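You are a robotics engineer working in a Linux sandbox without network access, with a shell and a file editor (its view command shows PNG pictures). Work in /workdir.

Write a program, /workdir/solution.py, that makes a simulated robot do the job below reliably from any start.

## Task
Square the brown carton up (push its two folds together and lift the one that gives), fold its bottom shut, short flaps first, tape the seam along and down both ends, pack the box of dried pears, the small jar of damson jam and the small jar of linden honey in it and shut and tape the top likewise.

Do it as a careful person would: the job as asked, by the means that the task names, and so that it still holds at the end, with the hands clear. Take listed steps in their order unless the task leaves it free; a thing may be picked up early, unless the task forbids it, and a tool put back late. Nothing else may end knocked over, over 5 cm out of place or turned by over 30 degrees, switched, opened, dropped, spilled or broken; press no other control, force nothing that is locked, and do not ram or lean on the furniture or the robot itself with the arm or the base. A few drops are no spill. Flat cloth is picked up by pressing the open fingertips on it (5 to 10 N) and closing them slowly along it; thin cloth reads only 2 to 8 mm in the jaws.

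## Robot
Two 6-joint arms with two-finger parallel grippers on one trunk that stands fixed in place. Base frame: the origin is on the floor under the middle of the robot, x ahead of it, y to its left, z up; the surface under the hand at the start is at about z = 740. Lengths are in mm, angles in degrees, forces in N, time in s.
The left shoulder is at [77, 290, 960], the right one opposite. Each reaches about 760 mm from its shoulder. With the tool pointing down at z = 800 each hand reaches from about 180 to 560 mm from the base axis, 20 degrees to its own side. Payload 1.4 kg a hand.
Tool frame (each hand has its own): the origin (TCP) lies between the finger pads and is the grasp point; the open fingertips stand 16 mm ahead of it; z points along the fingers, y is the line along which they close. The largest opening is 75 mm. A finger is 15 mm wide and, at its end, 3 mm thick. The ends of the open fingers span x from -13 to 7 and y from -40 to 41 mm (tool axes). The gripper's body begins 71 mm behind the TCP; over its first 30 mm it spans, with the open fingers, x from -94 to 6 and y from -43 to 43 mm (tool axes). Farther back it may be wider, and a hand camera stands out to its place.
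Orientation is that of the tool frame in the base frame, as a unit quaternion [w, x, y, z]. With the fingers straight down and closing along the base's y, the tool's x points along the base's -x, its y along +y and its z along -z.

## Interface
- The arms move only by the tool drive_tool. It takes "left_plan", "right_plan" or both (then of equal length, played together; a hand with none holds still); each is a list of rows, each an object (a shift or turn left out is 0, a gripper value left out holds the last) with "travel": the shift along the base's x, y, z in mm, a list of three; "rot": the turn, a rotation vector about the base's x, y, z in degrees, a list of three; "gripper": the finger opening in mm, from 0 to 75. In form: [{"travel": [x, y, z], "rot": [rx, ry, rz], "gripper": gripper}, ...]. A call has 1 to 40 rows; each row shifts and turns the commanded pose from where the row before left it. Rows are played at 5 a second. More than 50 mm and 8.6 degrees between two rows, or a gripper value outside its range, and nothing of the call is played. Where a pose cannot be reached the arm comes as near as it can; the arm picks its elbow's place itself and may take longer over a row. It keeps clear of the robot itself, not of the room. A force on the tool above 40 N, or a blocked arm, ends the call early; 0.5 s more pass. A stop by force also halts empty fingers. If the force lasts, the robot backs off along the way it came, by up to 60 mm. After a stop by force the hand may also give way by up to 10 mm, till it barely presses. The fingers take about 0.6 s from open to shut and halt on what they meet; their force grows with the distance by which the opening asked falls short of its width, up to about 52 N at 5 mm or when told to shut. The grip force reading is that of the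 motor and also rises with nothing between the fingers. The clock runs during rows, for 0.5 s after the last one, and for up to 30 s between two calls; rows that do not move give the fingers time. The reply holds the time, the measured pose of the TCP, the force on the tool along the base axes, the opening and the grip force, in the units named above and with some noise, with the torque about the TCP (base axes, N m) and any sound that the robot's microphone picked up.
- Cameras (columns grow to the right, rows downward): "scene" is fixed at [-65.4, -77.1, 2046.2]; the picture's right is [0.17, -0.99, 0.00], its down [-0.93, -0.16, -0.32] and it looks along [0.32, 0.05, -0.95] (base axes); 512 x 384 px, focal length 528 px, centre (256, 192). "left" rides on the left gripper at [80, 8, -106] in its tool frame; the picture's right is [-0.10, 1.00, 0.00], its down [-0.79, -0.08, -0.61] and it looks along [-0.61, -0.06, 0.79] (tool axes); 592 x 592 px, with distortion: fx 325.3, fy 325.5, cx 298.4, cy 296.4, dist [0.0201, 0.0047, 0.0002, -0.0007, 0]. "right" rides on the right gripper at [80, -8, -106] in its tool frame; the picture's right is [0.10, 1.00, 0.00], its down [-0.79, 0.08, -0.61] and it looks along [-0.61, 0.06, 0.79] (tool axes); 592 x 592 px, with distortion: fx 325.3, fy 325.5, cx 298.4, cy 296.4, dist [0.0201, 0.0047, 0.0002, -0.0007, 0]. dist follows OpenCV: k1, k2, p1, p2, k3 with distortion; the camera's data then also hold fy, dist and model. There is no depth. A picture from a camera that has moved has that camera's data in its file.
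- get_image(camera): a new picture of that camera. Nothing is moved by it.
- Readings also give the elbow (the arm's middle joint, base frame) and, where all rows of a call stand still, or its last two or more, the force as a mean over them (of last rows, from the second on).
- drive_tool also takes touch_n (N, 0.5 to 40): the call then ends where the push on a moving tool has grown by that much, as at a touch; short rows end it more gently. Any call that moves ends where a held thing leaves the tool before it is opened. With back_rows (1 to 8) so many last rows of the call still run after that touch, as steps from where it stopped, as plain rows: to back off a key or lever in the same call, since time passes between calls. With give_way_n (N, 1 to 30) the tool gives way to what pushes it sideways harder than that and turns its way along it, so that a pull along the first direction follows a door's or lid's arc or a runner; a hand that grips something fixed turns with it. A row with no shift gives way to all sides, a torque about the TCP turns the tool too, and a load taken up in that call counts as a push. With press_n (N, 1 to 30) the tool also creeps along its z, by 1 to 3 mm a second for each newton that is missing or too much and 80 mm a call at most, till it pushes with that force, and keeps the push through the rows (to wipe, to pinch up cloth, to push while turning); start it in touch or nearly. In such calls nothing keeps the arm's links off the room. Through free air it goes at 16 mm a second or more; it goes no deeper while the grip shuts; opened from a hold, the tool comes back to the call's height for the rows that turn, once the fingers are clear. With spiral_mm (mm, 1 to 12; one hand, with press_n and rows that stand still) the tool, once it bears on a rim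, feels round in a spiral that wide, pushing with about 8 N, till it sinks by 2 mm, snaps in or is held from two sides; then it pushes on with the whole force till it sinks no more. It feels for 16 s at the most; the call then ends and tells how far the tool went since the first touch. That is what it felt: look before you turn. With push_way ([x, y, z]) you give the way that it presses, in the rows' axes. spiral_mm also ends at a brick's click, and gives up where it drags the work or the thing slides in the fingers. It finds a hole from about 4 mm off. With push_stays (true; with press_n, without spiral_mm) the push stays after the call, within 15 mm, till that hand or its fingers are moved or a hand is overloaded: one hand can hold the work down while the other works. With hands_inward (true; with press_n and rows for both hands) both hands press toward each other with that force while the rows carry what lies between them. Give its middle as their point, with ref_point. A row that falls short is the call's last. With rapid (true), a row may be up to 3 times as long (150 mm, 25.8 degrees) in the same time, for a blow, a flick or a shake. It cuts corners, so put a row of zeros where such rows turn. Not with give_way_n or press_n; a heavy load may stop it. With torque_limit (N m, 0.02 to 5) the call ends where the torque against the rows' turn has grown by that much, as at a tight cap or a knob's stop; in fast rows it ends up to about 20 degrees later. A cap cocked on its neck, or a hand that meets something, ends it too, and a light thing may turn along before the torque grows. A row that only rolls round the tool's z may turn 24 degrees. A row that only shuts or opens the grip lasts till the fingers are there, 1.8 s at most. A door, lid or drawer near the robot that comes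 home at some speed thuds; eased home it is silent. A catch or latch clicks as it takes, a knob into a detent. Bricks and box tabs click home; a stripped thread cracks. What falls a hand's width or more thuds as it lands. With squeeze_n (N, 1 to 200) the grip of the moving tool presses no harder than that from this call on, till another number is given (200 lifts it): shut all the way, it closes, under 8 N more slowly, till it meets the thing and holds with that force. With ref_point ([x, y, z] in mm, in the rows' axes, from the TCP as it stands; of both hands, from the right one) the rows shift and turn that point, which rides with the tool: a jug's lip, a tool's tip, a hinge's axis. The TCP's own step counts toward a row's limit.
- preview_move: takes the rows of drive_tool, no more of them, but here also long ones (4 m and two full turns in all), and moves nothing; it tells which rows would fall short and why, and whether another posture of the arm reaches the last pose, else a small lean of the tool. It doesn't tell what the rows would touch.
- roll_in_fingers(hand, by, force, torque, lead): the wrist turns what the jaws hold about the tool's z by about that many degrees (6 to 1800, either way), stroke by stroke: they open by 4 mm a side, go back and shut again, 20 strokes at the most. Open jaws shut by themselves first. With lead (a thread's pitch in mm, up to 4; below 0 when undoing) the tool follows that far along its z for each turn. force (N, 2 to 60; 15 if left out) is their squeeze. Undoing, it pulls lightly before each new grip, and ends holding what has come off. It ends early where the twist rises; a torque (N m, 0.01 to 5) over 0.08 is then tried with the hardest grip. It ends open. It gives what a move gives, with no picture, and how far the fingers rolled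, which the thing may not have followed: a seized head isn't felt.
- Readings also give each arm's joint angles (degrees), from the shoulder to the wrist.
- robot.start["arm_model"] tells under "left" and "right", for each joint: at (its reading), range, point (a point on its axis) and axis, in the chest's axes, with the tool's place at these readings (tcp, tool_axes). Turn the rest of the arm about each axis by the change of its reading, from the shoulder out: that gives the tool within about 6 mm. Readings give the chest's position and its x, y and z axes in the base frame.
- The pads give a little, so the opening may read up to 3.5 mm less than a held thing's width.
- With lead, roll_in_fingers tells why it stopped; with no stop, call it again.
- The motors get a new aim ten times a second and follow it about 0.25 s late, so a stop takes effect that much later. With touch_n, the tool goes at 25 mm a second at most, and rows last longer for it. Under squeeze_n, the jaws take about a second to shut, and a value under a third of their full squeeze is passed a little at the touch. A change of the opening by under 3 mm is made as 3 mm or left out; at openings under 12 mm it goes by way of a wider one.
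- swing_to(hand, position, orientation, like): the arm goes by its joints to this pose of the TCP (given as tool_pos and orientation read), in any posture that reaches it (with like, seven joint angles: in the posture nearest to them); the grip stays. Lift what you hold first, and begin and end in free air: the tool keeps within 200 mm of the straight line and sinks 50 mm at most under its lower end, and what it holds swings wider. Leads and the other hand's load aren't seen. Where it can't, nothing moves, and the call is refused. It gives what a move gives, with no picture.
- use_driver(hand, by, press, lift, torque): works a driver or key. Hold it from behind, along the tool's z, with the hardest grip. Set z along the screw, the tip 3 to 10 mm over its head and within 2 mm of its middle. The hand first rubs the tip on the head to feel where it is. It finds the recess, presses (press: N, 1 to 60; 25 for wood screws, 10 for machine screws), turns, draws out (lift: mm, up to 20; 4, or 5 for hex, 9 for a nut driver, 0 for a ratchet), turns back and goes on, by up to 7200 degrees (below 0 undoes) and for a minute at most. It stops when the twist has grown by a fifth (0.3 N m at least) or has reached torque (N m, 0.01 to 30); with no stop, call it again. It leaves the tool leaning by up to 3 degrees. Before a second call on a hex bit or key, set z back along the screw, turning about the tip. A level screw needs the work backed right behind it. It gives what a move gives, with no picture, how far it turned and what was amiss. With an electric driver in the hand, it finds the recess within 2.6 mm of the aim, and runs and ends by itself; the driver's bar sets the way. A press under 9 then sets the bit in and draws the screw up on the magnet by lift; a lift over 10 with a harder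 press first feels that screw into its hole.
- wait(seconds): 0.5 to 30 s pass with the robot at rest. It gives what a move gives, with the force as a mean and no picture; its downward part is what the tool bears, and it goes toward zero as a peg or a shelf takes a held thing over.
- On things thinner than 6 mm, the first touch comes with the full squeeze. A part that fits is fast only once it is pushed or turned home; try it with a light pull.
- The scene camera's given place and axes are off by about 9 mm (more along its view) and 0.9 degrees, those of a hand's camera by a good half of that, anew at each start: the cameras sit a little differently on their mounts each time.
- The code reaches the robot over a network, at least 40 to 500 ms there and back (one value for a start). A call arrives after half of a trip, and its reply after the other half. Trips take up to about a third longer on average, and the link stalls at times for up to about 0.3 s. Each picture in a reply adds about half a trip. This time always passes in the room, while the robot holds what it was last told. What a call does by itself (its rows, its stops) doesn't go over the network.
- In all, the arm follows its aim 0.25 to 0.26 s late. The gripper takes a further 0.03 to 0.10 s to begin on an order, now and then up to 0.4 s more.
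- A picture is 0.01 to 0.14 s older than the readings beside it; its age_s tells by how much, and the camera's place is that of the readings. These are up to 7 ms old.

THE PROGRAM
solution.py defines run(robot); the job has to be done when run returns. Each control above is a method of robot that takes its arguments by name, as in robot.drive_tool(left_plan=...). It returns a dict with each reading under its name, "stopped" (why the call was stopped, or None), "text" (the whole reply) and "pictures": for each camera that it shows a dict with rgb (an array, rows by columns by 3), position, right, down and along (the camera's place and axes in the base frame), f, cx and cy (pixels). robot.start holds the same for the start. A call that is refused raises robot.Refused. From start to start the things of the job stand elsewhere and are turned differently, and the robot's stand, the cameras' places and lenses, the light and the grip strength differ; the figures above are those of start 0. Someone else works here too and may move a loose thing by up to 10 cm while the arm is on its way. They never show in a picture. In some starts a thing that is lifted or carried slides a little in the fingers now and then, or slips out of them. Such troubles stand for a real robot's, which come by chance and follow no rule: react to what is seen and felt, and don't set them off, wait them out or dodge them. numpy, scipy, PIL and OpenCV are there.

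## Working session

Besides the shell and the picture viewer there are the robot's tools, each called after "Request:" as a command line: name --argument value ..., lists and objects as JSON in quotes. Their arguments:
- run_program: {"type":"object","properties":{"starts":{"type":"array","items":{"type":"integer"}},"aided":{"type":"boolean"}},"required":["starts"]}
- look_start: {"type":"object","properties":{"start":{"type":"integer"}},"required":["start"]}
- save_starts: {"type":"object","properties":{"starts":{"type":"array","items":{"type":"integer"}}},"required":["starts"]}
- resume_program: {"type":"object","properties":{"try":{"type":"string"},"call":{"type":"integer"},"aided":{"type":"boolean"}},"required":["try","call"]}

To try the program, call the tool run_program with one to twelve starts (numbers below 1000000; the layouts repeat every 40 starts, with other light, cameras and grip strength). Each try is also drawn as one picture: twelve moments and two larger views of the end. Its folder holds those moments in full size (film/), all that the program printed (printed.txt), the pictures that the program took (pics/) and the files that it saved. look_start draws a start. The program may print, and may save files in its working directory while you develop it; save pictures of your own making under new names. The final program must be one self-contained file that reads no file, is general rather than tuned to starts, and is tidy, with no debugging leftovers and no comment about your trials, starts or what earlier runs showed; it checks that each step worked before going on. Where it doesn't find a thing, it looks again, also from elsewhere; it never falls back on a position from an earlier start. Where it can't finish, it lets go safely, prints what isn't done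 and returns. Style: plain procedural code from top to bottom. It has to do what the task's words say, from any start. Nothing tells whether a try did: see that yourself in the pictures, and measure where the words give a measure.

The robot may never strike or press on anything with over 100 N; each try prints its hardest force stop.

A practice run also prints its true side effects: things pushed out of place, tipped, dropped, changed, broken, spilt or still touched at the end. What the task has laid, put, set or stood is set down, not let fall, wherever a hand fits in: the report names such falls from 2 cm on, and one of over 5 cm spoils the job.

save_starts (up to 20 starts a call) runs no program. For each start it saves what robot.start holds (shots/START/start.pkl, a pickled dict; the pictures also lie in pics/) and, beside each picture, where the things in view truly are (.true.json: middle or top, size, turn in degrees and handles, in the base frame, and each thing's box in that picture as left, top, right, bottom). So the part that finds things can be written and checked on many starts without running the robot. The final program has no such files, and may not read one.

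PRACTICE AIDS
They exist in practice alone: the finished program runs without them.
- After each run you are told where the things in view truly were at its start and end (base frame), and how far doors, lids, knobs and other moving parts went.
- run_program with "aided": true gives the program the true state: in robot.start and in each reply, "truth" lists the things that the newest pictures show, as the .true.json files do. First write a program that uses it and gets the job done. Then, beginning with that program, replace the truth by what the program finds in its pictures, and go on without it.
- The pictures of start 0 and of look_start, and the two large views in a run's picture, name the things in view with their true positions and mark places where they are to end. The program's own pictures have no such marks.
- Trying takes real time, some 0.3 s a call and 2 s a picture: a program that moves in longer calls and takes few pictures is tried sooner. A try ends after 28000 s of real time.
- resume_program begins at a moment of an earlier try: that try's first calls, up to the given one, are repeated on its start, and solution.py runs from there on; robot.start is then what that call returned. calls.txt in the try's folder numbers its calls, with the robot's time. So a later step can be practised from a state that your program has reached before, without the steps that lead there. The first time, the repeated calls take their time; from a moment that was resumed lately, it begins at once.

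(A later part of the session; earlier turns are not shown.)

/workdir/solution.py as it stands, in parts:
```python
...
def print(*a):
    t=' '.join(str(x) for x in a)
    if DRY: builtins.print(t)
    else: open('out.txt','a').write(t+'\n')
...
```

```bash
cd /workdir && cp -r dev dev_bak101 && cat fin.sh && ./fin.sh; wc solution.py; sed -n 1,455p solution.py
```

```text
# the clean program: dev/[a-h].py without the debugging lines
cd /workdir; cat dev/[a-h].py | grep -vE '^\s*dbg(_[a-z]+)?\(' > ${1:-solution.py}; python3 -m py_compile ${1:-solution.py}; grep -n "dbg\|gunerr" ${1:-solution.py}; wc ${1:-solution.py}
 1942 13583 98222 solution.py
 1942 13583 98222 solution.py
"""Square up a flat carton, shut and tape its bottom, pack three things in it, shut and tape its top."""
import itertools
import re

import cv2
import numpy as np
from scipy.optimize import least_squares, minimize
from scipy.spatial.distance import cdist
from scipy.spatial.transform import Rotation

X, Y, UP = np.eye(3)
TABLE = 740.0
SIDE = {"left": 1.0, "right": -1.0}
TIP = 16 * UP                                        # the fingertips, in tool axes
JOINT_LOW = np.array([-148.0, -88, 33, -88, 2, -118])
JOINT_HIGH = np.array([173.0, 118, 175, 88, 178, 118])
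LAG = np.array([0.36, 0.5, 0.5, 0.87, 0.82, 0.78])   # degrees by which friction holds an unloaded motor back
PLAY = np.array([0.19, 0.03, 0, 0.03, 0.1, 0.09])    # degrees by which a joint trails its motor
SOFT = np.array([0.72, 0.72, 0.72, 5.7, 5.7, 5.7])   # degrees that a motor gives for each N m
SAG = np.array([0.05, 0.05, 0.05, 0.38, 0.54, 0.3])  # degrees that a joint bends behind its motor for each N m
ARM = {hand: {"zero": np.zeros(6), "shift": np.zeros(3), "mount": np.zeros(6), "bias": np.zeros(6),
              "way": np.zeros(6), "load": (0, np.zeros(3)), "adrift": False} for hand in SIDE}


class Trouble(Exception):
    """A step did not work."""


# ---------------------------------------------------------------- geometry

def vec(*values):
    return np.array(values, float)


def length(v):
    return float(np.linalg.norm(v))


def unit(v):
    return np.asarray(v, float) / length(v)


def wrap(angle, period=360):
    return (angle + period / 2) % period - period / 2


def bearing(v):
    return float(np.degrees(np.arctan2(v[1], v[0])))


def twist(degrees):
    """The rotation matrix of a rotation vector."""
    return cv2.Rodrigues(np.radians(degrees))[0]


def turn(axis, degrees):
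    return twist(unit(axis) * degrees)


def turn_between(start, end):
    return Rotation.from_matrix(end @ start.T).as_rotvec(degrees=True)


def tool(heading, dip, roll=0):
    """Tool axes whose fingers point along a heading and dip below the level; without roll the camera is below."""
    return turn(UP, heading) @ turn(Y, dip) @ turn(X, roll) @ turn(Y, 90)


def frame(z, x):
    """Tool axes with z as given and x as near as possible to the given x."""
    z = unit(z)
    x = unit(x - z * (x @ z))
    return np.column_stack([x, np.cross(z, x), z])


def block(xs, ys, zs):
    return np.array(list(itertools.product(xs, ys, zs)), float)


def drum(radius, low, high):
    return np.array([(radius * np.cos(a), radius * np.sin(a), z) for a in np.arange(20) * np.pi / 10 for z in (low, high)])


# ---------------------------------------------------------------- the arms

FINGER = [np.vstack([block((-7, 7), (0, 3), (16,)), block((-55, 7), (0, 16), (-35,))]),
          np.vstack([block((-55, 7), (0, 16), (-35,)), block((-95, 7), (0, 30), (-60, -50))])]
BODY = block((-94, 6), (-43, 43), (-85, -60))
MOTOR = drum(34, -200, -85) - 44 * X
WRIST = drum(27, 45, 82)                             # the motor that stands out along the fifth joint's axis
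BOOM = np.vstack([block((0,), (-10, 10), (-130, -115)), block((70, 100), (-22, 22), (-127, -97))])


def placed(solids, p, R):
    return [solid @ R.T + p for solid in solids]


def gripper_solids(opening):
    return [(part + opening / 2 * Y) * vec(1, side, 1) for part in FINGER for side in (1, -1)] + [BODY]


HAND = np.unique(np.vstack([(solid[:, None] + solid).reshape(-1, 3) / 2 for solid in gripper_solids(50) + [BOOM]] + [MOTOR]), axis=0)


def joints_for(hand, p, R):
    """Joint angles for a tool pose; the elbow's falls below its range where the pose is too far."""
    s = SIDE[hand]
    w = p - R @ vec(44, 0, 166.25) - vec(60, 300 * s, 960)
    local = turn(UP, -bearing(w)) @ R
    yaw = np.degrees(np.arcsin(np.clip(local[1, 2], -1, 1)))
    pitch = np.arctan2(-local[2, 2], local[0, 2])
    r = np.hypot(w[0], w[1]) - 20 - 74 * np.cos(pitch)
    h = w[2] + 74 * np.sin(pitch)
    d = np.hypot(r, h)
    elbow = np.arccos(np.clip((d * d - 264 ** 2 - 252.24 ** 2) / (2 * 264 * 252.24), -1, 1))
    q2 = 90 - np.degrees(np.arctan2(h, r) + np.arctan2(252.24 * np.sin(elbow), 264 + 252.24 * np.cos(elbow)))
    q3 = np.degrees(elbow) + 13.76
    y = turn(UP, -yaw) @ turn(Y, -np.degrees(pitch)) @ local[:, 1]
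    return vec(-s * bearing(w), q2, q3 - max(0.0, d - 516.24), np.degrees(pitch) - q2 - q3 + 90, 90 + s * yaw,
               -s * bearing(y[1:]))


def links(hand, q):
    """At these joint angles: a point on each joint's axis and the TCP, the joints' axes, the tool's axes."""
    s = SIDE[hand]
    base = turn(UP, -s * q[0])
    upper = base @ turn(Y, q[1])
    fore = upper @ turn(Y, q[2] - 90)
    wrist = fore @ turn(Y, q[3])
    R = wrist @ tool(s * (q[4] - 90), 0, -s * q[5])
    points = np.cumsum([vec(60, 300 * s, 960), 20 * base @ X, 264 * upper @ UP, fore @ vec(245, 0, 60), 74 * wrist @ X,
                        60 * R @ UP, R @ vec(44, 0, 106.25)], axis=0)
    return points, np.array([-s * UP, base @ Y, base @ Y, base @ Y, s * wrist @ UP, -s * R @ UP]), R


def pose_for(hand, q):
    points, _, R = links(hand, q)
    return points[-1], R


def give(hand, q, w=None):
    """Under weight, load and push: how far each joint lies off its motor, each motor off its command, and its lag."""
    points, axes, R = links(hand, q)
    weight, middle = ARM[hand]["load"]

    def torque(point, force):
        return np.cross(axes, point - points[:6]) @ force / 1000

    own = sum(torque((points[i] + points[i + 1]) / 2, -n * UP) * (np.arange(6) <= i)
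              for i, n in enumerate((0, 13, 9, 6, 4, 5)))
    outer = torque(points[-1] + R @ middle, -weight * UP)
    if w:
        outer = outer + torque(points[-1] + R @ w["spot"], -w["push"])
    slack = vec(0, 0.29, 0, 0, 0, 0) * np.tanh(own + outer)
    return ARM[hand]["zero"] + SAG * (own + outer) + slack, SOFT * outer + 0.03 * own, LAG + 0.09 * np.abs(own + outer)


def true_pose(hand, q):
    p, R = pose_for(hand, q)
    return p + ARM[hand]["shift"], R


def joints(hand, w):
    return joints_for(hand, w["p"] - ARM[hand]["shift"], w["R"])


def margin(hand, *waypoints):
    """How many degrees the joints stay within their ranges; 2 mm between hand and trunk count as a degree."""
    q = np.array([joints(hand, w) for w in waypoints]) - ARM[hand]["zero"]
    x, y, z = np.vstack([HAND @ w["R"].T + w["p"] for w in waypoints]).T
    chest = np.hypot((x - 155).clip(0), (np.abs(z - 867) - 28).clip(0)).min() - 14
    shoulder = np.sqrt((x - 60) ** 2 + (np.abs(y) - 300) ** 2 + (z - 990).clip(0) ** 2).min() - 70
    return min((q - JOINT_LOW).min(), (JOINT_HIGH - q).min(), chest / 2, shoulder / 2)


def note(reply):
    """Take in the readings of a reply."""
    for hand, arm in ARM.items():
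        read = Rotation.from_quat(np.roll(reply[hand + "_orientation"], -1)).as_matrix()
        arm["read"] = (vec(*reply[hand + "_tool_pos"]), read)
        arm["motors"] = np.delete(vec(*reply[hand + "_joint angles"]), 2)
        arm["q"] = arm["motors"] + give(hand, arm["motors"], arm.get("goal"))[0] - PLAY * arm["way"]
        arm["p"], arm["R"] = true_pose(hand, arm["q"])
        arm["gap"] = reply[hand + "_opening"]
        arm["force"] = vec(*reply[hand + "_wrist_force"])


def where(hand, spot=TIP):
    return ARM[hand]["p"] + ARM[hand]["R"] @ spot


def anchor(robot, hand):
    """Make the pose from which the robot counts its rows the one that is reckoned with here; a stop leaves it unknown."""
    arm = ARM[hand]
    try:
        reply = robot.swing_to(hand=hand, position=arm["aim"][0].tolist(), like=np.insert(arm["motors"], 2, 0).tolist(),
                               orientation=np.roll(Rotation.from_matrix(arm["aim"][1]).as_quat(), 1).tolist())
        note(reply)
        arm["adrift"] = bool(reply["stopped"])
    except robot.Refused:
        arm["adrift"] = True


def off_goal(hand):
    """How far the hand's working point is from where it was last sent."""
    goal = ARM[hand]["goal"]
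    return where(hand, goal["spot"]) - goal["p"] - goal["R"] @ goal["spot"]


def start_afresh(robot, hand):
    """Go on from where the hand is, without any push."""
    arm = ARM[hand]
    arm.update(aim=arm["read"], goal=at(where(hand), arm["R"]), way=np.zeros(6))
    anchor(robot, hand)


def at(point, R, grip=None, push=(0, 0, 0), spot=TIP):
    """A waypoint: the tool's point `spot` is at `point` and exerts the force `push`."""
    spot = np.asarray(spot, float)
    return {"p": point - R @ spot, "R": R, "grip": grip, "push": np.asarray(push, float), "spot": spot}


def moved(w, shift=(0, 0, 0), grip=None, push=(0, 0, 0)):
    return dict(w, p=w["p"] + shift, grip=grip, push=np.asarray(push, float))


def between(a, b, t):
    spot = b["spot"]
    return at((1 - t) * (a["p"] + a["R"] @ spot) + t * (b["p"] + b["R"] @ spot),
              twist(t * turn_between(a["R"], b["R"])) @ a["R"], b["grip"], (1 - t) * a["push"] + t * b["push"], spot)


def swing(hand, w, start=None):
    """Waypoints that lead to w with all joints turning evenly."""
    a, b = joints(hand, start or ARM[hand]["goal"]), joints(hand, w)
    n = int(np.abs(b - a).max() / 15) + 1
    return [at(*true_pose(hand, a + (b - a) * i / n), w["grip"], spot=(0, 0, 0)) for i in range(1, n)] + [w]


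def play(robot, aims):
    """Drive through the commands (place, axes, opening) of one or both hands; gives the replies' text."""
    done, count, text = 0, len(next(iter(aims.values()))), ""
    while done < count:
        plans, sources = {hand: [] for hand in aims}, []
        while done < count:
            shifts = {hand: aims[hand][done][0] - ARM[hand]["aim"][0] for hand in aims}
            turns = {hand: turn_between(ARM[hand]["aim"][1], aims[hand][done][1]) for hand in aims}
            n = 1 + int(max(max(length(shifts[hand]) / 49, length(turns[hand]) / 8.5) for hand in aims))
            if len(sources) + n > 40:
                break
            for hand in aims:
                p, R, opening = aims[hand][done]
                row = {"travel": (shifts[hand] / n).tolist(), "rot": (turns[hand] / n).tolist()}
                plans[hand] += [row if opening is None else dict(row, gripper=float(opening))] * n
                ARM[hand]["aim"] = (p, R)
            sources += [done] * n
            done += 1
        reply = robot.drive_tool(**{hand + "_plan": rows for hand, rows in plans.items()})
        note(reply)
        text += reply["text"]
        stop = reply["stopped"] or "".join(line for line in reply["text"].splitlines() if "out of reach" in line)
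        if stop:
            let_go = re.search(r"row (\d+).*left the tool", stop)
            nearly = "meet" not in stop and re.search(r"row (\d+): .*short by \d\.\d mm and \d\.\d deg", stop)
            for hand in ARM:
                ARM[hand]["adrift"] = True
            for hand in aims:
                start_afresh(robot, hand)
            if let_go:
                pause(robot, 1.5)
            if not (let_go or nearly) or any(ARM[hand]["load"][0] and ARM[hand]["gap"] < 12 for hand in aims):
                raise Trouble("a move was stopped (%s)" % stop)
            done = sources[min(int((let_go or nearly).group(1)), len(sources)) - 1] + bool(nearly)
    return text


def command(hand, q, w, way):
    """The pose to ask for so that the soft joints, turning this way, come to q."""
    bend, yielding, lag = give(hand, q, w)
    led = q - bend - yielding + (lag + PLAY) * way + ARM[hand]["bias"]
    return pose_for(hand, np.clip(led, JOINT_LOW + vec(1, 1, -12, 1, 1, 1), JOINT_HIGH - 1)) + (w["grip"],)


def rows_for(a, b, speed, spin):
    """How many rows a step takes; one that ends in a first touch is slow."""
    if b["push"].any() and not a["push"].any():
        speed = min(speed, 28)
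    seconds = max(length(b["p"] - a["p"]) / speed, length(turn_between(a["R"], b["R"])) / spin)
    return int(5 * seconds + length(b["push"] - a["push"]) / 2.5 + 0.999) or 1


def go(robot, left=None, right=None, speed=150, spin=35, exact=False):
    """Play the waypoints of one or both hands. With `exact`, in free air, take out the error at the end."""
    paths = {hand: [w] if isinstance(w, dict) else list(w) for hand, w in (("left", left), ("right", right)) if w}
    count = max(len(path) for path in paths.values()) + (2 if exact else 0)
    paths = {hand: [ARM[hand]["goal"]] + path + path[-1:] * (count - len(path)) for hand, path in paths.items()}
    aims, ways = {hand: [] for hand in paths}, {hand: ARM[hand]["way"] for hand in paths}
    last = {hand: joints(hand, path[0]) for hand, path in paths.items()}
    for k in range(count):
        n = max(rows_for(*path[k:k + 2], speed, spin) for path in paths.values())
        for (hand, path), i in itertools.product(paths.items(), range(n)):
            w = between(path[k], path[k + 1], (i + 1) / n)
            q = joints(hand, w)
            if margin(hand, w) < -5:
                raise Trouble("the %s hand cannot reach %s" % (hand, w["p"].round()))
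            ways[hand] = np.clip(ways[hand] + (q - last[hand]) / 0.15, -1, 1)
            aims[hand].append(command(hand, q, w, ways[hand]))
            last[hand] = q
    state = {hand: {"goal": dict(path[-1], grip=None), "way": ways[hand]} for hand, path in paths.items()}
    for hand in paths:
        ARM[hand].update(state[hand])
    text = play(robot, aims)
    for hand in paths:
        ARM[hand].update(state[hand])
    if exact:
        settle(robot, last)
    return text


def settle(robot, goals):
    """Lead on the joints that stopped short of their goals, and lead back those that ran past them."""
    for _ in range(3):
        aims = {}
        for hand, q in goals.items():
            arm = ARM[hand]
            goal, short = arm["goal"], np.clip(q - arm["q"], -1.5, 1.5)
            if length(off_goal(hand)) > 2.5:
                back = (short * arm["way"] <= 0) & (np.abs(short) > 0.2)
                arm["way"] = np.where(back, 0.5 * np.sign(short), arm["way"])
                arm["bias"] = np.clip(arm["bias"] + np.where(back, 0.4, 0.7) * short, -1.5, 1.5)
                aims[hand] = [command(hand, q, goal, arm["way"])] * 3
        if aims:
            play(robot, aims)


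def grip(robot, hand, opening, squeeze=200):
    """Move the fingers alone; gives the opening that they come to."""
    note(robot.drive_tool(**{hand + "_plan": [{"gripper": float(opening)}] * 4}, squeeze_n=squeeze))
    return ARM[hand]["gap"]


def pause(robot, seconds):
    note(robot.wait(seconds=seconds))


# ---------------------------------------------------------------- cameras

def arm_solids(hand, own):
    """The arm's parts as convex solids; to its own camera, only those ahead of it."""
    arm = ARM[hand]
    solids = placed(gripper_solids(arm["gap"]) + ([] if own else [MOTOR, BOOM]), arm["p"], arm["R"])
    if not own:
        points, cube = links(hand, arm["q"])[0] + arm["shift"], block((-40, 40), (-40, 40), (-40, 40))
        solids += [np.vstack([points[i] + cube, points[i + 1] + cube]) for i in (1, 2, 3)]
    return solids


def pixels(view, points):
    """Columns, rows and depths of points in a view."""
    local = (points - view["place"]) @ view["axes"]
    depth = local[..., 2]
    return view["centre"] + view["f"] * local[..., :2] / np.maximum(depth, 10)[..., None], depth


def outline(view, solids, corner=(0, 0), size=None):
    """The pixels that convex solids cover in a view, or in a part of it."""
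    mask = np.zeros(size or view["rgb"].shape[:2], np.uint8)
    for solid in solids:
        spots, depth = pixels(view, solid)
        if depth.max() > 10:
            cv2.fillConvexPoly(mask, cv2.convexHull(np.int32((spots - corner) * 16)), 1, shift=4)
    return mask


def camera_pose(shot):
    """Where a hand's camera truly was, given its place by the readings and the arm's state then."""
    hand, motors = shot["camera"], shot["motors"]
    p0, R0 = pose_for(hand, motors)
    p, R = true_pose(hand, motors + shot["bend"] + ARM[hand]["zero"])
    mount = ARM[hand]["mount"]
    return p + R @ (R0.T @ (shot["told"][0] - p0) + mount[:3]), R @ twist(mount[3:]) @ R0.T @ shot["told"][1]


def take(robot, camera):
    """A hand's picture, freed of distortion, with its camera's data and the pixels that the arms do not hide."""
    picture, arm = robot.get_image(camera=camera)["pictures"][camera], ARM[camera]
    f, centre = picture["f"], vec(picture["cx"], picture["cy"])
    lens, plain = (vec((f, 0, centre[0]), (0, fy, centre[1]), (0, 0, 1)) for fy in (picture.get("fy", f), f))
    rgb = cv2.undistort(np.ascontiguousarray(picture["rgb"]), lens, vec(*picture.get("dist", np.zeros(5))), None, plain)
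    axes = Rotation.from_matrix(np.column_stack([picture[k] for k in ("right", "down", "along")])).as_matrix()
    view = {"camera": camera, "rgb": rgb, "f": f, "centre": centre, "told": (vec(*picture["position"]), axes),
            "motors": arm["motors"], "bend": arm["q"] - arm["motors"] - arm["zero"]}
    view["place"], view["axes"] = camera_pose(view)
    hands = [camera] if arm["load"][0] else ARM
    hidden = outline(view, [solid for hand in hands for solid in arm_solids(hand, hand == camera)])
    view["open"] = (cv2.dilate(hidden, np.ones((13, 13), np.uint8)) == 0) & rgb.any(axis=2)
    return view


def matches(views):
    """Pairs of sight lines, in their cameras' axes, that show the same detail in two views."""
    sift, found, pairs = cv2.SIFT_create(1500, contrastThreshold=0.02), [], []
    for view in views:
        mask = cv2.erode(np.uint8(view["open"]), np.ones((25, 25), np.uint8))
        keys, traits = sift.detectAndCompute(cv2.cvtColor(view["rgb"], cv2.COLOR_RGB2GRAY), mask)
        spots = (vec(*[key.pt for key in keys]).reshape(-1, 2) - view["centre"]) / view["f"]
        found.append((spots, np.sqrt(traits / traits.sum(1, keepdims=True)) if keys else None))
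    for i, j in itertools.combinations(range(len(views)), 2):
        if min(len(found[i][0]), len(found[j][0])) < 12:
            continue
        apart = 1 - found[i][1] @ found[j][1].T
        best, two = apart.argmin(1), np.partition(apart, 1, axis=1)
        good = (two[:, 0] < 0.56 * two[:, 1]) & (apart.argmin(0)[best] == np.arange(len(best)))
        u, v = found[i][0][good], found[j][0][best[good]]
        agree = cv2.findEssentialMat(u, v, np.eye(3), cv2.RANSAC, 0.999, 0.003)[1] if len(u) >= 12 else None
        if agree is not None and np.count_nonzero(agree) >= 12:
            kept = np.flatnonzero(agree)
            pairs += [(i, j, unit([*u[k], 1]), unit([*v[k], 1])) for k in kept[::1 + len(kept) // 60]]
    return [np.array(column) for column in zip(*pairs)]


def set_errors(errors):
    """Put in each arm's joint zeros, shift and camera mount; a hand that points down ahead reads nearly true."""
    ahead = vec(-10, 20, 85, 75, 90, -10)
    for hand, own in zip(ARM, errors.reshape(2, 15)):
        ARM[hand].update(zero=own[:6], mount=own[9:])
        ARM[hand]["shift"] = own[6:9] + pose_for(hand, ahead)[0] - pose_for(hand, ahead + give(hand, ahead)[0])[0]


def calibrate(views, pairs, touches=()):
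    """Find the arms' errors that make paired sight lines meet, and put touching fingertips on the table.

    Gives the points where the lines meet, or None if they do not."""
    if not pairs or len(pairs[0]) < 200:
        return None
    first, second, u0, v0 = pairs
    usual = np.tile([0.2, 0.2, 0.2, 3, 3, 3, 2.5, 2.5, 2.5, 3.5, 3.5, 3.5, 0.35, 0.35, 0.35], 2)

    def lines(x):
        set_errors(x * usual)
        places, axes = (np.array(column) for column in zip(*map(camera_pose, views)))
        u, v = np.einsum("nij,nj->ni", axes[first], u0), np.einsum("nij,nj->ni", axes[second], v0)
        base, normal = places[second] - places[first], np.cross(u, v)
        miss = 325 * (normal * base).sum(1) / np.sqrt((np.cross(base, u) ** 2 + np.cross(base, v) ** 2).sum(1))
        spread = (normal ** 2).sum(1)
        return miss, spread, places[first] + u * ((np.cross(base, v) * normal).sum(1) / spread)[:, None]

    def costs(x, blur):
        miss = lines(x)[0] / blur
        tips = [true_pose(hand, q + ARM[hand]["zero"]) for hand, q in touches]
        heights = [(p + R @ TIP)[2] - TABLE for p, R in tips]
        return np.r_[np.sign(miss) * np.sqrt(np.log1p(miss ** 2) * 600 / len(miss)), 1.5 * np.array(heights), x]

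    x = np.zeros(30)
    for blur in (10, 3, 1):
```

```bash
cd /workdir && python3 - <<'E'
import ast,re,collections
s=open('solution.py').read();t=ast.parse(s)
names=collections.Counter(n.id for n in ast.walk(t) if isinstance(n,ast.Name) and isinstance(n.ctx,ast.Load))
for n in t.body:
    for d in ([n.name] if isinstance(n,(ast.FunctionDef,ast.ClassDef)) else [x.id for g in getattr(n,'targets',[]) for x in ast.walk(g) if isinstance(x,ast.Name)] + [(a.asname or a.name) for a in getattr(n,'names',[])]):
        if not names[d]: print('unused',d)
    if isinstance(n,ast.FunctionDef):
        ld={x.id for x in ast.walk(n) if isinstance(x,ast.Name) and isinstance(x.ctx,ast.Load)}
        for x in ast.walk(n):
            k=x.id if isinstance(x,ast.Name) and isinstance(x.ctx,ast.Store) else x.arg if isinstance(x,ast.arg) else None
            if k and k not in ld and k!='_': print('unused local',n.name,k)
print(max(map(len,s.splitlines())), re.findall(r'.*(?:truth|open\(|pickle|trial|earlier|start \d|print\().*',s))
E
sed -n '1265,1795p' solution.py | grep -E '"""|#' | cut -c1-140; tail -70 solution.py
```

```text
unused run
154 ['def footprint(name, pose):', '    others = np.vstack([footprint(name, ROOM[name]) for name in (*GOODS, "gun") if name not in but and ROOM.get(name) is not None]', '    discs, line = footprint(name, pose), np.interp(ROOM["left"], (330, 390), (198, 232))', '        discs, down = footprint(name, goal), carried(grasp, pose, goal)', '            low = min(min(room_round(footprint(name, p), name), hand_room("left", carried(grasp, pose, p, 15, 46), name)) for p in course) > 20', '            if pull @ wanted > 20 and min(room_round(footprint(BOX, pose + t * pull), BOX) for t in (0.3, 0.6, 1)) > 12:', '            print("The %s hand could not be drawn back: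 %s." % (hand, trouble))', '            print("Trouble in %s: %s." % (title, trouble))', '            print("Not done: %s." % ", ".join(title for title, *_ in STEPS[done:]))', '    print("The carton is packed, shut and taped.")']
    """The pose of the lying tube and the angle between its walls."""
# ---------------------------------------------------------------- standing the carton up and folding its flaps
HINGE = {False: 171.0, True: 105.0}                  # height of the upper long flaps' folds: bottom up, upright
ALONG = {1: -52, -1: 30}                             # where along the seam the hands hold the left and right long flap shut
    """Where the carton stands to be folded and taped: its seam points at the left shoulder."""
    """Pinch the upper bottom flap of the lying tube, lift it onto its far edge and ease it down on its top flaps."""
    """The pose of the standing carton; the views are kept for further checks."""
    """Slide the open carton by its right long flap until it stands at a goal; gives its pose."""
    """Turn the carton with a finger on either of two opposite walls; it can follow the course only across these walls."""
    """Turn and slide the shut carton until it stands at a goal: by its top while it is empty, else by its walls."""
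        # The arms keep clear of each other while the left fingertip stays within 62 degrees of the carton's left.
    """Bend a short flap in a pinch, as a push on a new fold would shove or flatten the carton."""
    """A fingertip on the outside of the near (-1) or far (1) short flap."""
    """A fingertip on the outside of the left (1) or right (-1) long flap."""
    """The left fingers either side of the left long flap, the inner one on the near short flap."""
    """A step in which one hand pushes while the other holds the carton against it."""
    """Push a long flap on from an angle, never far ahead of where it has got to, and the harder the more it lags."""
    """Fold both short flaps in, and bend the left long flap over their edges in a pinch, to keep them down."""
    """Let go of the far short flap and push the right long flap shut, at first across from the left hand if that pinches."""
    """Press all four flaps shut for a while, going on from the angles that the right and the left long flap have."""
        # A taped bottom holds the carton askew, so that the right flap gets past the short ones only once they lie flat.
    """Fold the flaps that are on top, the short ones first, so that they stay more than half shut."""
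# ---------------------------------------------------------------- taping
ROLLER = vec(141.5, -50.5, 29)                       # the gun's roller, in the axes of the lying gun
    """Grasps of the gun's handle with the hand's camera behind it (-1), or over its nose as needed for taping (1).
    On an overturned gun, the broad side of the fingers keeps behind the side plate."""
    """Whether the hand keeps clear of the standing carton."""
    """Where the gun lies between its uses: clear of the work, and turned so that the right hand can take it for taping."""
    """Note where the gun's foot and axes are in those of the right hand."""
    """Carry the held gun close over the table, as far toward a pose as the arm allows, and lay it down."""
    """Draw the gun nearer with a fingertip on its roll or behind its handle, or behind its roll if it stands on an edge."""
    """Take the gun that stands on an edge by its roll or handle, lead it to a free place, and lean it over onto its side plate."""
    """Turn the overturned gun over its nose: it pivots in slack fingers while it leans on the table, and is held fast between."""
    """Bring the lying gun to a pose, the right way up."""
    """Take the gun for taping, turn it nose down close over the table, and lift it beside the carton."""
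    """The gun's roller at a place along the seam and above the flaps' folds, its nose pitched down."""
    """Note that the roller lies this far from where it was reckoned to be, as the gun has turned or slid in the fingers."""
    """Hold the roller beyond the seam's far end, where the left camera sees how far off the seam it is."""
    """With the left hand holding the flaps shut, roll tape up the far end and along the seam past its middle.
    Gives how often the tape was heard to unreel on the end wall."""
    """See how the gun sits in the fingers."""
    """The waypoint at which the held gun lies level above a pose."""
    """Tape one half of the seam that is on top and down its end; for the second half, turn the carton round first."""
    """The gun held nose down beside the carton's far end."""
# ---------------------------------------------------------------- turning the carton over and packing it
    """Lift the carton by a fingertip on each end, a little off its middle, ease it through a quarter turn and set it down."""
    # The fingertips' gap to the carton, their height, their roll together and against each other, and their push.
    ROOM[name] = None


# ---------------------------------------------------------------- the job

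def free_hands(robot):
    """Let go of the carton, put back what a hand carries, and draw both hands back."""
    for k, hand in enumerate(sorted(ARM, key=lambda hand: ARM[hand]["load"][0]) * 2):
        arm, aside = ARM[hand], 30 * (k > 1) * SIDE[hand] * Y
        if k > 1 and length(where(hand, 0 * UP) - resting(hand)["p"]) < 30:
            continue
        try:
            pause(robot, 0.5)
            start_afresh(robot, hand)
            if arm["load"][0] and arm["gap"] > 12:
                go(robot, **{hand: first_fit(hand, ([moved(backed(arm["goal"], far), 15 * UP)] for far in (130, 80, 30, 0)))}, speed=60)
                travel(robot, TABLE + (250 if hand == "left" else 150), False, **{hand: raised(hand, moved(arm["taken"], 110 * UP), 0)})
                go(robot, **{hand: moved(arm["taken"])}, speed=28)
                let_go(robot, hand, 60)
            elif not arm["load"][0] and where(hand)[2] < TABLE + 260:
                grip(robot, hand, min(arm["gap"] + 20, 75))
                go(robot, **{hand: first_fit(hand, ([moved(backed(arm["goal"], far), aside)] for far in (45, 25, 0)))}, speed=60)
            arm["load"] = (0, TIP)
            travel(robot, TABLE + 270, False, **{hand: resting(hand)})
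        except (Trouble, robot.Refused) as trouble:
            print("The %s hand could not be drawn back: %s." % (hand, trouble))


def tidy_up(robot):
    move_gun(robot, ROOM["home"])
    rest(robot, *ARM)


STEPS = [("finding the things", survey),
         ("making room", make_room),
         ("squaring the carton up", stand_up),
         ("folding the bottom", fold, False),
         ("taping one half of the bottom", tape, False, False),
         ("taping the other half of the bottom", tape, False, True),
         ("turning the carton over", turn_over),
         *[("packing the " + name, pack, name, end) for name, end in zip(GOODS, (0, -1, 1))],
         ("folding the top", fold, True),
         ("taping one half of the top", tape, True, False),
         ("taping the other half of the top", tape, True, True),
         ("putting the tape gun back", tidy_up)]


def carry_out(robot, title, step, *details):
    """Do a step, and begin it anew after a mishap; gives whether it worked."""
    for _ in range(4):
        try:
            step(robot, *details)
            return True
        except (Trouble, robot.Refused) as trouble:
            print("Trouble in %s: %s." % (title, trouble))
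            free_hands(robot)
            if any(arm["load"][0] for arm in ARM.values()):
                break
    return False


def run(robot):
    note(robot.start)
    for hand in ARM:
        start_afresh(robot, hand)
    for done, step in enumerate(STEPS):
        if not carry_out(robot, *step):
            print("Not done: %s." % ", ".join(title for title, *_ in STEPS[done:]))
            return
    print("The carton is packed, shut and taped.")
```

Request:
run_program --starts '[29,200,201,204,205,208,211,216,224,225,226,236]'

```text
start 29: the program ran to its end; ended at 1591 s after 796 calls; force stops 0; side effects: none; picture: runs/101_start29/film.png
truly, at the start (base frame, mm): brown carton middle [478.0, -129.0, 742.0], turned -96.0 degrees; box of dried pears middle [472.0, 148.0, 770.0], turned -76.0 degrees; brown carton inside top [434.0, -124.0, 813.0], turned -96.0 degrees; small jar of damson jam middle [321.0, 221.0, 776.0], turned 136.0 degrees; small jar of linden honey middle [459.0, 258.0, 776.0], turned 13.0 degrees; brown carton left bottom flap middle [400.0, -91.0, 748.0], turned to 0.0 degrees (shut 90.0, open 0.0); brown carton front bottom flap middle [393.0, -120.0, 742.0], turned to 0.0 degrees (shut 90.0, open 0.0); brown carton back bottom flap middle [378.0, -259.0, 751.0], turned to 0.0 degrees (shut 90.0, open 0.0); brown carton left wall middle [482.0, -99.0, 748.0], turned to 2.0 degrees (shut 90.0, open 0.0); brown carton back wall middle [464.0, -268.0, 751.0], turned to 178.0 degrees (shut 90.0, open 0.0); brown carton left top flap middle [564.0, -107.0, 748.0], turned to 0.0 degrees (shut 90.0, open 0.0); brown carton front top flap middle [564.0, -138.0, 742.0], turned to 0.0 degrees (shut 90.0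, open 0.0); brown carton back top flap middle [550.0, -277.0, 751.0], turned to 0.0 degrees (shut 90.0, open 0.0); folded green t-shirt middle [427.0, 740.0, 771.0], turned -89.0 degrees; folded blue t-shirt middle [430.0, 745.0, 750.0], turned -91.0 degrees; red tape gun middle [470.0, -448.0, 769.0], turned -7.0 degrees
truly, at the end (base frame, mm): brown carton middle [480.0, -22.0, 792.0], turned -54.0 degrees; brown carton back top flap middle [396.0, -91.0, 843.0], turned to 90.3 degrees (shut 90.0, open 0.0); brown carton back wall middle [367.0, -111.0, 792.0], turned to 92.7 degrees (shut 90.0, open 0.0); brown carton right top flap middle [461.0, -122.0, 839.0], turned to 90.0 degrees (shut 90.0, open 0.0); red tape gun middle [464.0, -450.0, 769.0], turned -8.0 degrees; brown carton right wall middle [483.0, -150.0, 792.0], turned to 87.3 degrees (shut 90.0, open 0.0); brown carton front top flap middle [451.0, -43.0, 843.0], turned to 90.3 degrees (shut 90.0, open 0.0); brown carton back bottom flap middle [396.0, -91.0, 742.0], turned to 90.0 degrees (shut 90.0, open 0.0); brown carton left top flap middle [386.0, -12.0, 839.0], turned to 90.0 degrees (shut 90.0, open 0.0); brown carton left wall middle [364.0, 16.0, 792.0], turned to 87.3 degrees (shut 90.0, open 0.0)
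truly, parts that move: brown carton left bottom flap turns from 90 (shut) to 0 (open) degrees: 0 at the start, -0.6 to 118 on the way, 89.7 at the end; brown carton front bottom flap turns from 90 (shut) to 0 (open) degrees: 0 at the start, -2.2 to 90.3 on the way, 90 at the end; brown carton back bottom flap turns from 90 (shut) to 0 (open) degrees: 0 at the start, -7.6 to 90.3 on the way, 90 at the end; brown carton left wall turns from 90 (shut) to 0 (open) degrees: 2 at the start, 2 to 135 on the way, 87.3 at the end; brown carton back wall turns from 90 (shut) to 0 (open) degrees: 178 at the start, 45 to 178 on the way, 92.7 at the end; brown carton left top flap turns from 90 (shut) to 0 (open) degrees: 0 at the start, 0 to 102.4 on the way, 90 at the end; brown carton front top flap turns from 90 (shut) to 0 (open) degrees: 0 at the start, -1.5 to 90.3 on the way, 90.3 at the end; brown carton back top flap turns from 90 (shut) to 0 (open) degrees: 0 at the start, -0.9 to 90.3 on the way, 90.3 at the end
The carton is packed, shut and taped.

start 200: the program ran to its end; ended at 223 s after 132 calls; force stops 0; side effects: parcel jam was dropped, not set down; small jar of damson jam was let fall 8 cm into its place; picture: runs/101_start200/film.png
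truly, at the start (base frame, mm): brown carton middle [322.0, -118.0, 742.0], turned -3.0 degrees; box of dried pears middle [477.0, 220.0, 770.0], turned 63.0 degrees; brown carton inside top [320.0, -163.0, 813.0], turned -3.0 degrees; small jar of damson jam middle [380.0, 163.0, 776.0], turned 171.0 degrees; small jar of linden honey middle [363.0, 263.0, 776.0], turned 80.0 degrees; brown carton left wall middle [292.0, -117.0, 748.0], turned to 2.0 degrees (shut 90.0, open 0.0); brown carton left bottom flap middle [288.0, -199.0, 748.0], turned to 0.0 degrees (shut 90.0, open 0.0); brown carton front bottom flap middle [318.0, -204.0, 742.0], turned to 0.0 degrees (shut 90.0, open 0.0); brown carton left top flap middle [296.0, -34.0, 748.0], turned to 0.0 degrees (shut 90.0, open 0.0); brown carton front top flap middle [326.0, -32.0, 742.0], turned to 0.0 degrees (shut 90.0, open 0.0); brown carton back wall middle [462.0, -125.0, 751.0], turned to 178.0 degrees (shut 90.0, open 0.0); brown carton back bottom flap middle [458.0, -211.0, 751.0], turned to 0.0 degrees (shut 90.0, open 0.0); brown carton back top flap middle [466.0, -38.0, 751.0], turned to 0.0 degrees (shut 90.0, open 0.0); red tape gun middle [451.0, -459.0, 769.0], turned 10.0 degrees; carton leaflet middle [696.0, -101.0, 873.0], turned -80.0 degrees
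truly, at the end (base frame, mm): box of dried pears middle [295.0, 398.0, 770.0], turned 97.0 degrees; brown carton inside top [320.0, -163.0, 813.0], turned -3.0 degrees; small jar of damson jam middle [315.0, 149.0, 767.0], turned 102.0 degrees; small jar of linden honey middle [363.0, 263.0, 776.0], turned 80.0 degrees; brown carton left bottom flap middle [288.0, -199.0, 748.0], turned to 0.0 degrees (shut 90.0, open 0.0); brown carton front bottom flap middle [318.0, -204.0, 742.0], turned to 0.0 degrees (shut 90.0, open 0.0); red tape gun middle [451.0, -459.0, 769.0], turned 10.0 degrees; brown carton back bottom flap middle [458.0, -211.0, 751.0], turned to 0.0 degrees (shut 90.0, open 0.0); brown carton left wall middle [292.0, -117.0, 748.0], turned to 2.0 degrees (shut 90.0, open 0.0); brown carton back wall middle [462.0, -125.0, 751.0], turned to 178.0 degrees (shut 90.0, open 0.0); brown carton left top flap middle [296.0, -34.0, 748.0], turned to 0.0 degrees (shut 90.0, open 0.0); brown carton front top flap middle [326.0, -32.0, 742.0], turned to 0.0 degrees (shut 90.0, open 0.0); brown carton back top flap middle [466.0, -38.0, 751.0], turned to 0.0 degrees (shut 90.0, open 0.0)
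truly, parts that move: brown carton left wall turns from 90 (shut) to 0 (open) degrees: 2 at the start, 2 to 2 on the way, 2 at the end; brown carton left bottom flap turns from 90 (shut) to 0 (open) degrees: 0 at the start, 0 to 0 on the way, 0 at the end; brown carton front bottom flap turns from 90 (shut) to 0 (open) degrees: 0 at the start, 0 to 0 on the way, 0 at the end; brown carton left top flap turns from 90 (shut) to 0 (open) degrees: 0 at the start, 0 to 0 on the way, 0 at the end; brown carton front top flap turns from 90 (shut) to 0 (open) degrees: 0 at the start, 0 to 0 on the way, 0 at the end; brown carton back wall turns from 90 (shut) to 0 (open) degrees: 178 at the start, 178 to 178 on the way, 178 at the end; brown carton back bottom flap turns from 90 (shut) to 0 (open) degrees: 0 at the start, 0 to 0 on the way, 0 at the end; brown carton back top flap turns from 90 (shut) to 0 (open) degrees: 0 at the start, 0 to 0 on the way, 0 at the end
Trouble in making room: a move was stopped (stopped in row 7 (left hand): the held thing left the tool; the commanded pose is now the measured one).
Trouble in making room: the jar of damson jam could not be moved out of the way.
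Trouble in making room: a move was stopped (stopped in row 8 (left hand): the held thing left the tool; the commanded pose is now the measured one).
Trouble in making room: the jar of damson jam could not be moved out of the way.
Not done: making room, squaring the carton up, folding the bottom, taping one half of the bottom, taping the other half of the bottom, turning the carton over, packing the box of dried pears, packing the jar of damson jam, packing the jar of linden honey, folding the top, taping one half of the top, taping the other half of the top, putting the tape gun back.

start 201: the program ran to its end; ended at 1726 s after 846 calls; force stops 0; side effects: none; picture: runs/101_start201/film.png
truly, at the start (base frame, mm): brown carton middle [446.0, -31.0, 742.0], turned -75.0 degrees; box of dried pears middle [648.0, 197.0, 770.0], turned -98.0 degrees; brown carton inside top [403.0, -43.0, 813.0], turned -75.0 degrees; small jar of damson jam middle [620.0, 29.0, 776.0], turned 70.0 degrees; small jar of linden honey middle [533.0, 219.0, 776.0], turned -125.0 degrees; brown carton left bottom flap middle [359.0, -24.0, 748.0], turned to 0.0 degrees (shut 90.0, open 0.0); brown carton front bottom flap middle [363.0, -54.0, 742.0], turned to 0.0 degrees (shut 90.0, open 0.0); brown carton left wall middle [438.0, -2.0, 748.0], turned to 2.0 degrees (shut 90.0, open 0.0); brown carton back bottom flap middle [399.0, -189.0, 751.0], turned to 0.0 degrees (shut 90.0, open 0.0); brown carton left top flap middle [518.0, 19.0, 748.0], turned to 0.0 degrees (shut 90.0, open 0.0); brown carton front top flap middle [529.0, -9.0, 742.0], turned to 0.0 degrees (shut 90.0, open 0.0); brown carton back wall middle [482.0, -167.0, 751.0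], turned to 178.0 degrees (shut 90.0, open 0.0); brown carton back top flap middle [566.0, -144.0, 751.0], turned to 0.0 degrees (shut 90.0, open 0.0)
truly, at the end (base frame, mm): brown carton middle [475.0, -25.0, 792.0], turned -56.0 degrees; brown carton back top flap middle [390.0, -90.0, 843.0], turned to 90.3 degrees (shut 90.0, open 0.0); brown carton right top flap middle [454.0, -123.0, 839.0], turned to 90.0 degrees (shut 90.0, open 0.0); brown carton back wall middle [360.0, -111.0, 792.0], turned to 92.5 degrees (shut 90.0, open 0.0); brown carton right wall middle [475.0, -152.0, 792.0], turned to 87.5 degrees (shut 90.0, open 0.0); brown carton front top flap middle [446.0, -45.0, 843.0], turned to 90.3 degrees (shut 90.0, open 0.0); brown carton back bottom flap middle [390.0, -90.0, 742.0], turned to 90.0 degrees (shut 90.0, open 0.0); brown carton left top flap middle [382.0, -12.0, 839.0], turned to 90.0 degrees (shut 90.0, open 0.0); brown carton left wall middle [360.0, 16.0, 792.0], turned to 87.5 degrees (shut 90.0, open 0.0); red tape gun middle [536.0, -529.0, 769.0], turned 32.0 degrees
truly, parts that move: brown carton left bottom flap turns from 90 (shut) to 0 (open) degrees: 0 at the start, -1.1 to 113.2 on the way, 89.7 at the end; brown carton front bottom flap turns from 90 (shut) to 0 (open) degrees: 0 at the start, -1.5 to 90.3 on the way, 90 at the end; brown carton left wall turns from 90 (shut) to 0 (open) degrees: 2 at the start, 2 to 135 on the way, 87.5 at the end; brown carton back bottom flap turns from 90 (shut) to 0 (open) degrees: 0 at the start, -6.2 to 90.3 on the way, 90 at the end; brown carton left top flap turns from 90 (shut) to 0 (open) degrees: 0 at the start, -0.4 to 101.6 on the way, 90 at the end; brown carton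 front top flap turns from 90 (shut) to 0 (open) degrees: 0 at the start, -1.6 to 90.3 on the way, 90.3 at the end; brown carton back wall turns from 90 (shut) to 0 (open) degrees: 178 at the start, 45 to 178 on the way, 92.5 at the end; brown carton back top flap turns from 90 (shut) to 0 (open) degrees: 0 at the start, -1 to 90.3 on the way, 90.3 at the end
The carton is packed, shut and taped.

start 204: the program ran to its end; ended at 457 s after 222 calls; force stops 0; side effects: none; picture: runs/101_start204/film.png
truly, at the start (base frame, mm): box of dried pears middle [673.0, 12.0, 770.0], turned -91.0 degrees; brown carton inside top [480.0, -132.0, 813.0], turned -105.0 degrees; small jar of damson jam middle [579.0, 44.0, 776.0], turned 55.0 degrees; small jar of linden honey middle [430.0, 24.0, 776.0], turned -134.0 degrees; brown carton back bottom flap middle [404.0, -256.0, 751.0], turned to 0.0 degrees (shut 90.0, open 0.0); brown carton front bottom flap middle [440.0, -121.0, 742.0], turned to 0.0 degrees (shut 90.0, open 0.0); brown carton back wall middle [487.0, -278.0, 751.0], turned to 178.0 degrees (shut 90.0, open 0.0); brown carton left bottom flap middle [451.0, -93.0, 748.0], turned to 0.0 degrees (shut 90.0, open 0.0); brown carton left wall middle [531.0, -114.0, 748.0], turned to 2.0 degrees (shut 90.0, open 0.0); brown carton back top flap middle [571.0, -300.0, 751.0], turned to 0.0 degrees (shut 90.0, open 0.0); brown carton front top flap middle [607.0, -165.0, 742.0], turned to 0.0 degrees (shut 90.0, open 0.0); brown carton left top flap middle [611.0, -135.0, 748.0], turned to 0.0 degrees (shut 90.0, open 0.0); folded green t-shirt middle [527.0, 640.0, 771.0], turned -89.0 degrees; folded blue t-shirt middle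 [530.0, 644.0, 750.0], turned -91.0 degrees
truly, at the end (base frame, mm): brown carton middle [421.0, -26.0, 742.0], turned -86.0 degrees; box of dried pears middle [472.0, 305.0, 770.0], turned -59.0 degrees; small jar of damson jam middle [413.0, 258.0, 776.0], turned 74.0 degrees; small jar of linden honey middle [378.0, 329.0, 776.0], turned -92.0 degrees; brown carton right bottom flap middle [345.0, -132.0, 814.0], turned to 0.0 degrees (shut 90.0, open 0.0); brown carton right wall middle [428.0, -127.0, 814.0], turned to 90.1 degrees (shut 90.0, open 0.0); brown carton left bottom flap middle [333.0, 71.0, 814.0], turned to 0.0 degrees (shut 90.0, open 0.0); brown carton back bottom flap middle [335.0, -30.0, 886.0], turned to -0.7 degrees (shut 90.0, open 0.0); brown carton left wall middle [415.0, 76.0, 814.0], turned to 90.1 degrees (shut 90.0, open 0.0); brown carton right top flap middle [510.0, -122.0, 814.0], turned to 0.0 degrees (shut 90.0, open 0.0); brown carton back wall middle [421.0, -25.0, 885.0], turned to 89.9 degrees (shut 90.0, open 0.0); brown carton left top flap middle [497.0, 80.0, 814.0], turned to 1.4 degrees (shut 90.0, open 0.0); brown carton front bottom flap middle [335.0, -31.0, 742.0], turned to 0.8 degrees (shut 90.0, open 0.0); brown carton back top flap middle [507.0, -20.0, 886.0], turned to -0.3 degrees (shut 90.0, open 0.0); red tape gun middle [554.0, -564.0, 769.0], turned 3.0 degrees
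truly, parts that move: brown carton back bottom flap turns from 90 (shut) to 0 (open) degrees: 0 at the start, -1.4 to 0 on the way, -0.7 at the end; brown carton front bottom flap turns from 90 (shut) to 0 (open) degrees: 0 at the start, 0 to 0.8 on the way, 0.8 at the end; brown carton back wall turns from 90 (shut) to 0 (open) degrees: 178 at the start, 45 to 178 on the way, 89.9 at the end; brown carton left bottom flap turns from 90 (shut) to 0 (open) degrees: 0 at the start, 0 to 0 on the way, 0 at the end; brown carton left wall turns from 90 (shut) to 0 (open) degrees: 2 at the start, 2 to 135 on the way, 90.1 at the end; brown carton back top flap turns from 90 (shut) to 0 (open) degrees: 0 at the start, -0.3 to 0 on the way, -0.3 at the end; brown carton front top flap turns from 90 (shut) to 0 (open) degrees: 0 at the start, 0 to 1.3 on the way, 1.3 at the end; brown carton left top flap turns from 90 (shut) to 0 (open) degrees: 0 at the start, 0 to 2.9 on the way, 1.4 at the end
Trouble in folding the bottom: the right hand finds no way to its work.
Trouble in folding the bottom: the right hand finds no way to its work.
Trouble in folding the bottom: the right hand finds no way to its work.
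Trouble in folding the bottom: the right hand finds no way to its work.
Not done: folding the bottom, taping one half of the bottom, taping the other half of the bottom, turning the carton over, packing the box of dried pears, packing the jar of damson jam, packing the jar of linden honey, folding the top, taping one half of the top, taping the other half of the top, putting the tape gun back.

start 205: the program ran to its end; ended at 1977 s after 963 calls; force stops 0; side effects: none; picture: runs/101_start205/film.png
truly, at the start (base frame, mm): brown carton middle [378.0, -231.0, 742.0], turned -99.0 degrees; box of dried pears middle [614.0, 19.0, 770.0], turned 104.0 degrees; brown carton inside top [334.0, -224.0, 813.0], turned -99.0 degrees; small jar of damson jam middle [474.0, -70.0, 776.0], turned 139.0 degrees; small jar of linden honey middle [370.0, 62.0, 776.0], turned 175.0 degrees; brown carton back bottom flap middle [270.0, -355.0, 751.0], turned to 0.0 degrees (shut 90.0, open 0.0); brown carton front bottom flap middle [293.0, -217.0, 742.0], turned to 0.0 degrees (shut 90.0, open 0.0); brown carton left bottom flap middle [302.0, -188.0, 748.0], turned to 0.0 degrees (shut 90.0, open 0.0); brown carton back wall middle [355.0, -369.0, 751.0], turned to 178.0 degrees (shut 90.0, open 0.0); brown carton left wall middle [383.0, -201.0, 748.0], turned to 2.0 degrees (shut 90.0, open 0.0); brown carton back top flap middle [440.0, -383.0, 751.0], turned to 0.0 degrees (shut 90.0, open 0.0); brown carton front top flap middle [463.0, -245.0, 742.0], turned to 0.0 degrees (shut 90.0, open 0.0); brown carton left top flap middle [464.0, -215.0, 748.0], turned to 0.0 degrees (shut 90.0, open 0.0); folded green t-shirt middle [427.0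, 590.0, 771.0], turned -89.0 degrees; folded blue t-shirt middle [430.0, 594.0, 750.0], turned -91.0 degrees; red tape gun middle [472.0, -623.0, 769.0], turned 19.0 degrees
truly, at the end (base frame, mm): brown carton middle [479.0, -25.0, 792.0], turned -56.0 degrees; brown carton back top flap middle [394.0, -91.0, 843.0], turned to 90.3 degrees (shut 90.0, open 0.0); brown carton right top flap middle [458.0, -124.0, 839.0], turned to 90.0 degrees (shut 90.0, open 0.0); brown carton back wall middle [364.0, -112.0, 792.0], turned to 92.7 degrees (shut 90.0, open 0.0); brown carton right wall middle [479.0, -152.0, 792.0], turned to 87.3 degrees (shut 90.0, open 0.0); folded green t-shirt middle [427.0, 590.0, 771.0], turned -89.0 degrees; brown carton front top flap middle [449.0, -45.0, 843.0], turned to 90.2 degrees (shut 90.0, open 0.0); brown carton back bottom flap middle [394.0, -91.0, 742.0], turned to 90.0 degrees (shut 90.0, open 0.0); brown carton left top flap middle [385.0, -13.0, 839.0], turned to 90.0 degrees (shut 90.0, open 0.0); folded blue t-shirt middle [430.0, 594.0, 750.0], turned -91.0 degrees; brown carton left wall middle [364.0, 16.0, 792.0], turned to 87.3 degrees (shut 90.0, open 0.0); red tape gun middle [472.0, -628.0, 769.0], turned 22.0 degrees
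truly, parts that move: brown carton back bottom flap turns from 90 (shut) to 0 (open) degrees: 0 at the start, -6.2 to 90.3 on the way, 90 at the end; brown carton front bottom flap turns from 90 (shut) to 0 (open) degrees: 0 at the start, -1.5 to 90.4 on the way, 90 at the end; brown carton left bottom flap turns from 90 (shut) to 0 (open) degrees: 0 at the start, -0.3 to 117.2 on the way, 89.7 at the end; brown carton back wall turns from 90 (shut) to 0 (open) degrees: 178 at the start, 45 to 178 on the way, 92.7 at the end; brown carton left wall turns from 90 (shut) to 0 (open) degrees: 2 at the start, 2 to 135 on the way, 87.3 at the end; brown carton back top flap turns from 90 (shut) to 0 (open) degrees: 0 at the start, -0.8 to 90.3 on the way, 90.3 at the end; brown carton front top flap turns from 90 (shut) to 0 (open) degrees: 0 at the start, -1.5 to 90.3 on the way, 90.2 at the end; brown carton left top flap turns from 90 (shut) to 0 (open) degrees: 0 at the start, -0.5 to 105.4 on the way, 90 at the end
Trouble in taping one half of the top: a move was stopped (stopped in row 5 (right hand): the held thing left the tool; the commanded pose is now the measured one).
The carton is packed, shut and taped.

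start 208: the program ran to its end; ended at 1660 s after 797 calls; force stops 0; side effects: none; picture: runs/101_start208/film.png
truly, at the start (base frame, mm): brown carton middle [440.0, -29.0, 742.0], turned -86.0 degrees; box of dried pears middle [616.0, 217.0, 770.0], turned 36.0 degrees; brown carton inside top [396.0, -32.0, 813.0], turned -86.0 degrees; small jar of damson jam middle [384.0, 267.0, 776.0], turned -138.0 degrees; small jar of linden honey middle [500.0, 174.0, 776.0], turned -139.0 degrees; brown carton left bottom flap middle [356.0, -4.0, 748.0], turned to 0.0 degrees (shut 90.0, open 0.0); brown carton front bottom flap middle [354.0, -34.0, 742.0], turned to 0.0 degrees (shut 90.0, open 0.0); brown carton back bottom flap middle [363.0, -174.0, 751.0], turned to 0.0 degrees (shut 90.0, open 0.0); brown carton left wall middle [438.0, 1.0, 748.0], turned to 2.0 degrees (shut 90.0, open 0.0); brown carton back wall middle [449.0, -168.0, 751.0], turned to 178.0 degrees (shut 90.0, open 0.0); brown carton left top flap middle [521.0, 6.0, 748.0], turned to 0.0 degrees (shut 90.0, open 0.0); brown carton front top flap middle [526.0, -23.0, 742.0], turned to 0.0 degrees (shut 90.0, open 0.0); brown carton back top flap middle [535.0, -163.0, 751.0], turned to 0.0 degrees (shut 90.0, open 0.0)
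truly, at the end (base frame, mm): brown carton middle [481.0, -29.0, 792.0], turned -57.0 degrees; brown carton back top flap middle [393.0, -93.0, 844.0], turned to 88.3 degrees (shut 90.0, open 0.0); brown carton right top flap middle [457.0, -127.0, 839.0], turned to 89.8 degrees (shut 90.0, open 0.0); brown carton back wall middle [363.0, -112.0, 792.0], turned to 92.7 degrees (shut 90.0, open 0.0); red tape gun middle [501.0, -391.0, 769.0], turned 32.0 degrees; brown carton right wall middle [477.0, -157.0, 792.0], turned to 87.3 degrees (shut 90.0, open 0.0); brown carton front top flap middle [451.0, -49.0, 843.0], turned to 90.1 degrees (shut 90.0, open 0.0); brown carton back bottom flap middle [394.0, -93.0, 742.0], turned to 90.0 degrees (shut 90.0, open 0.0); brown carton left top flap middle [388.0, -14.0, 839.0], turned to 89.8 degrees (shut 90.0, open 0.0); brown carton left wall middle [367.0, 15.0, 792.0], turned to 87.3 degrees (shut 90.0, open 0.0)
truly, parts that move: brown carton left bottom flap turns from 90 (shut) to 0 (open) degrees: 0 at the start, -1.1 to 120.4 on the way, 89.7 at the end; brown carton front bottom flap turns from 90 (shut) to 0 (open) degrees: 0 at the start, -2.1 to 90.3 on the way, 90 at the end; brown carton back bottom flap turns from 90 (shut) to 0 (open) degrees: 0 at the start, -6.5 to 90.4 on the way, 90 at the end; brown carton left wall turns from 90 (shut) to 0 (open) degrees: 2 at the start, 2 to 135 on the way, 87.3 at the end; brown carton back wall turns from 90 (shut) to 0 (open) degrees: 178 at the start, 45 to 178 on the way, 92.7 at the end; brown carton left top flap turns from 90 (shut) to 0 (open) degrees: 0 at the start, -0.2 to 101.5 on the way, 89.8 at the end; brown carton front top flap turns from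 90 (shut) to 0 (open) degrees: 0 at the start, -1.5 to 90.3 on the way, 90.1 at the end; brown carton back top flap turns from 90 (shut) to 0 (open) degrees: 0 at the start, -1.2 to 90.3 on the way, 88.3 at the end
The carton is packed, shut and taped.

start 211: the program ran to its end; ended at 458 s after 249 calls; force stops 0; side effects: none; picture: runs/101_start211/film.png
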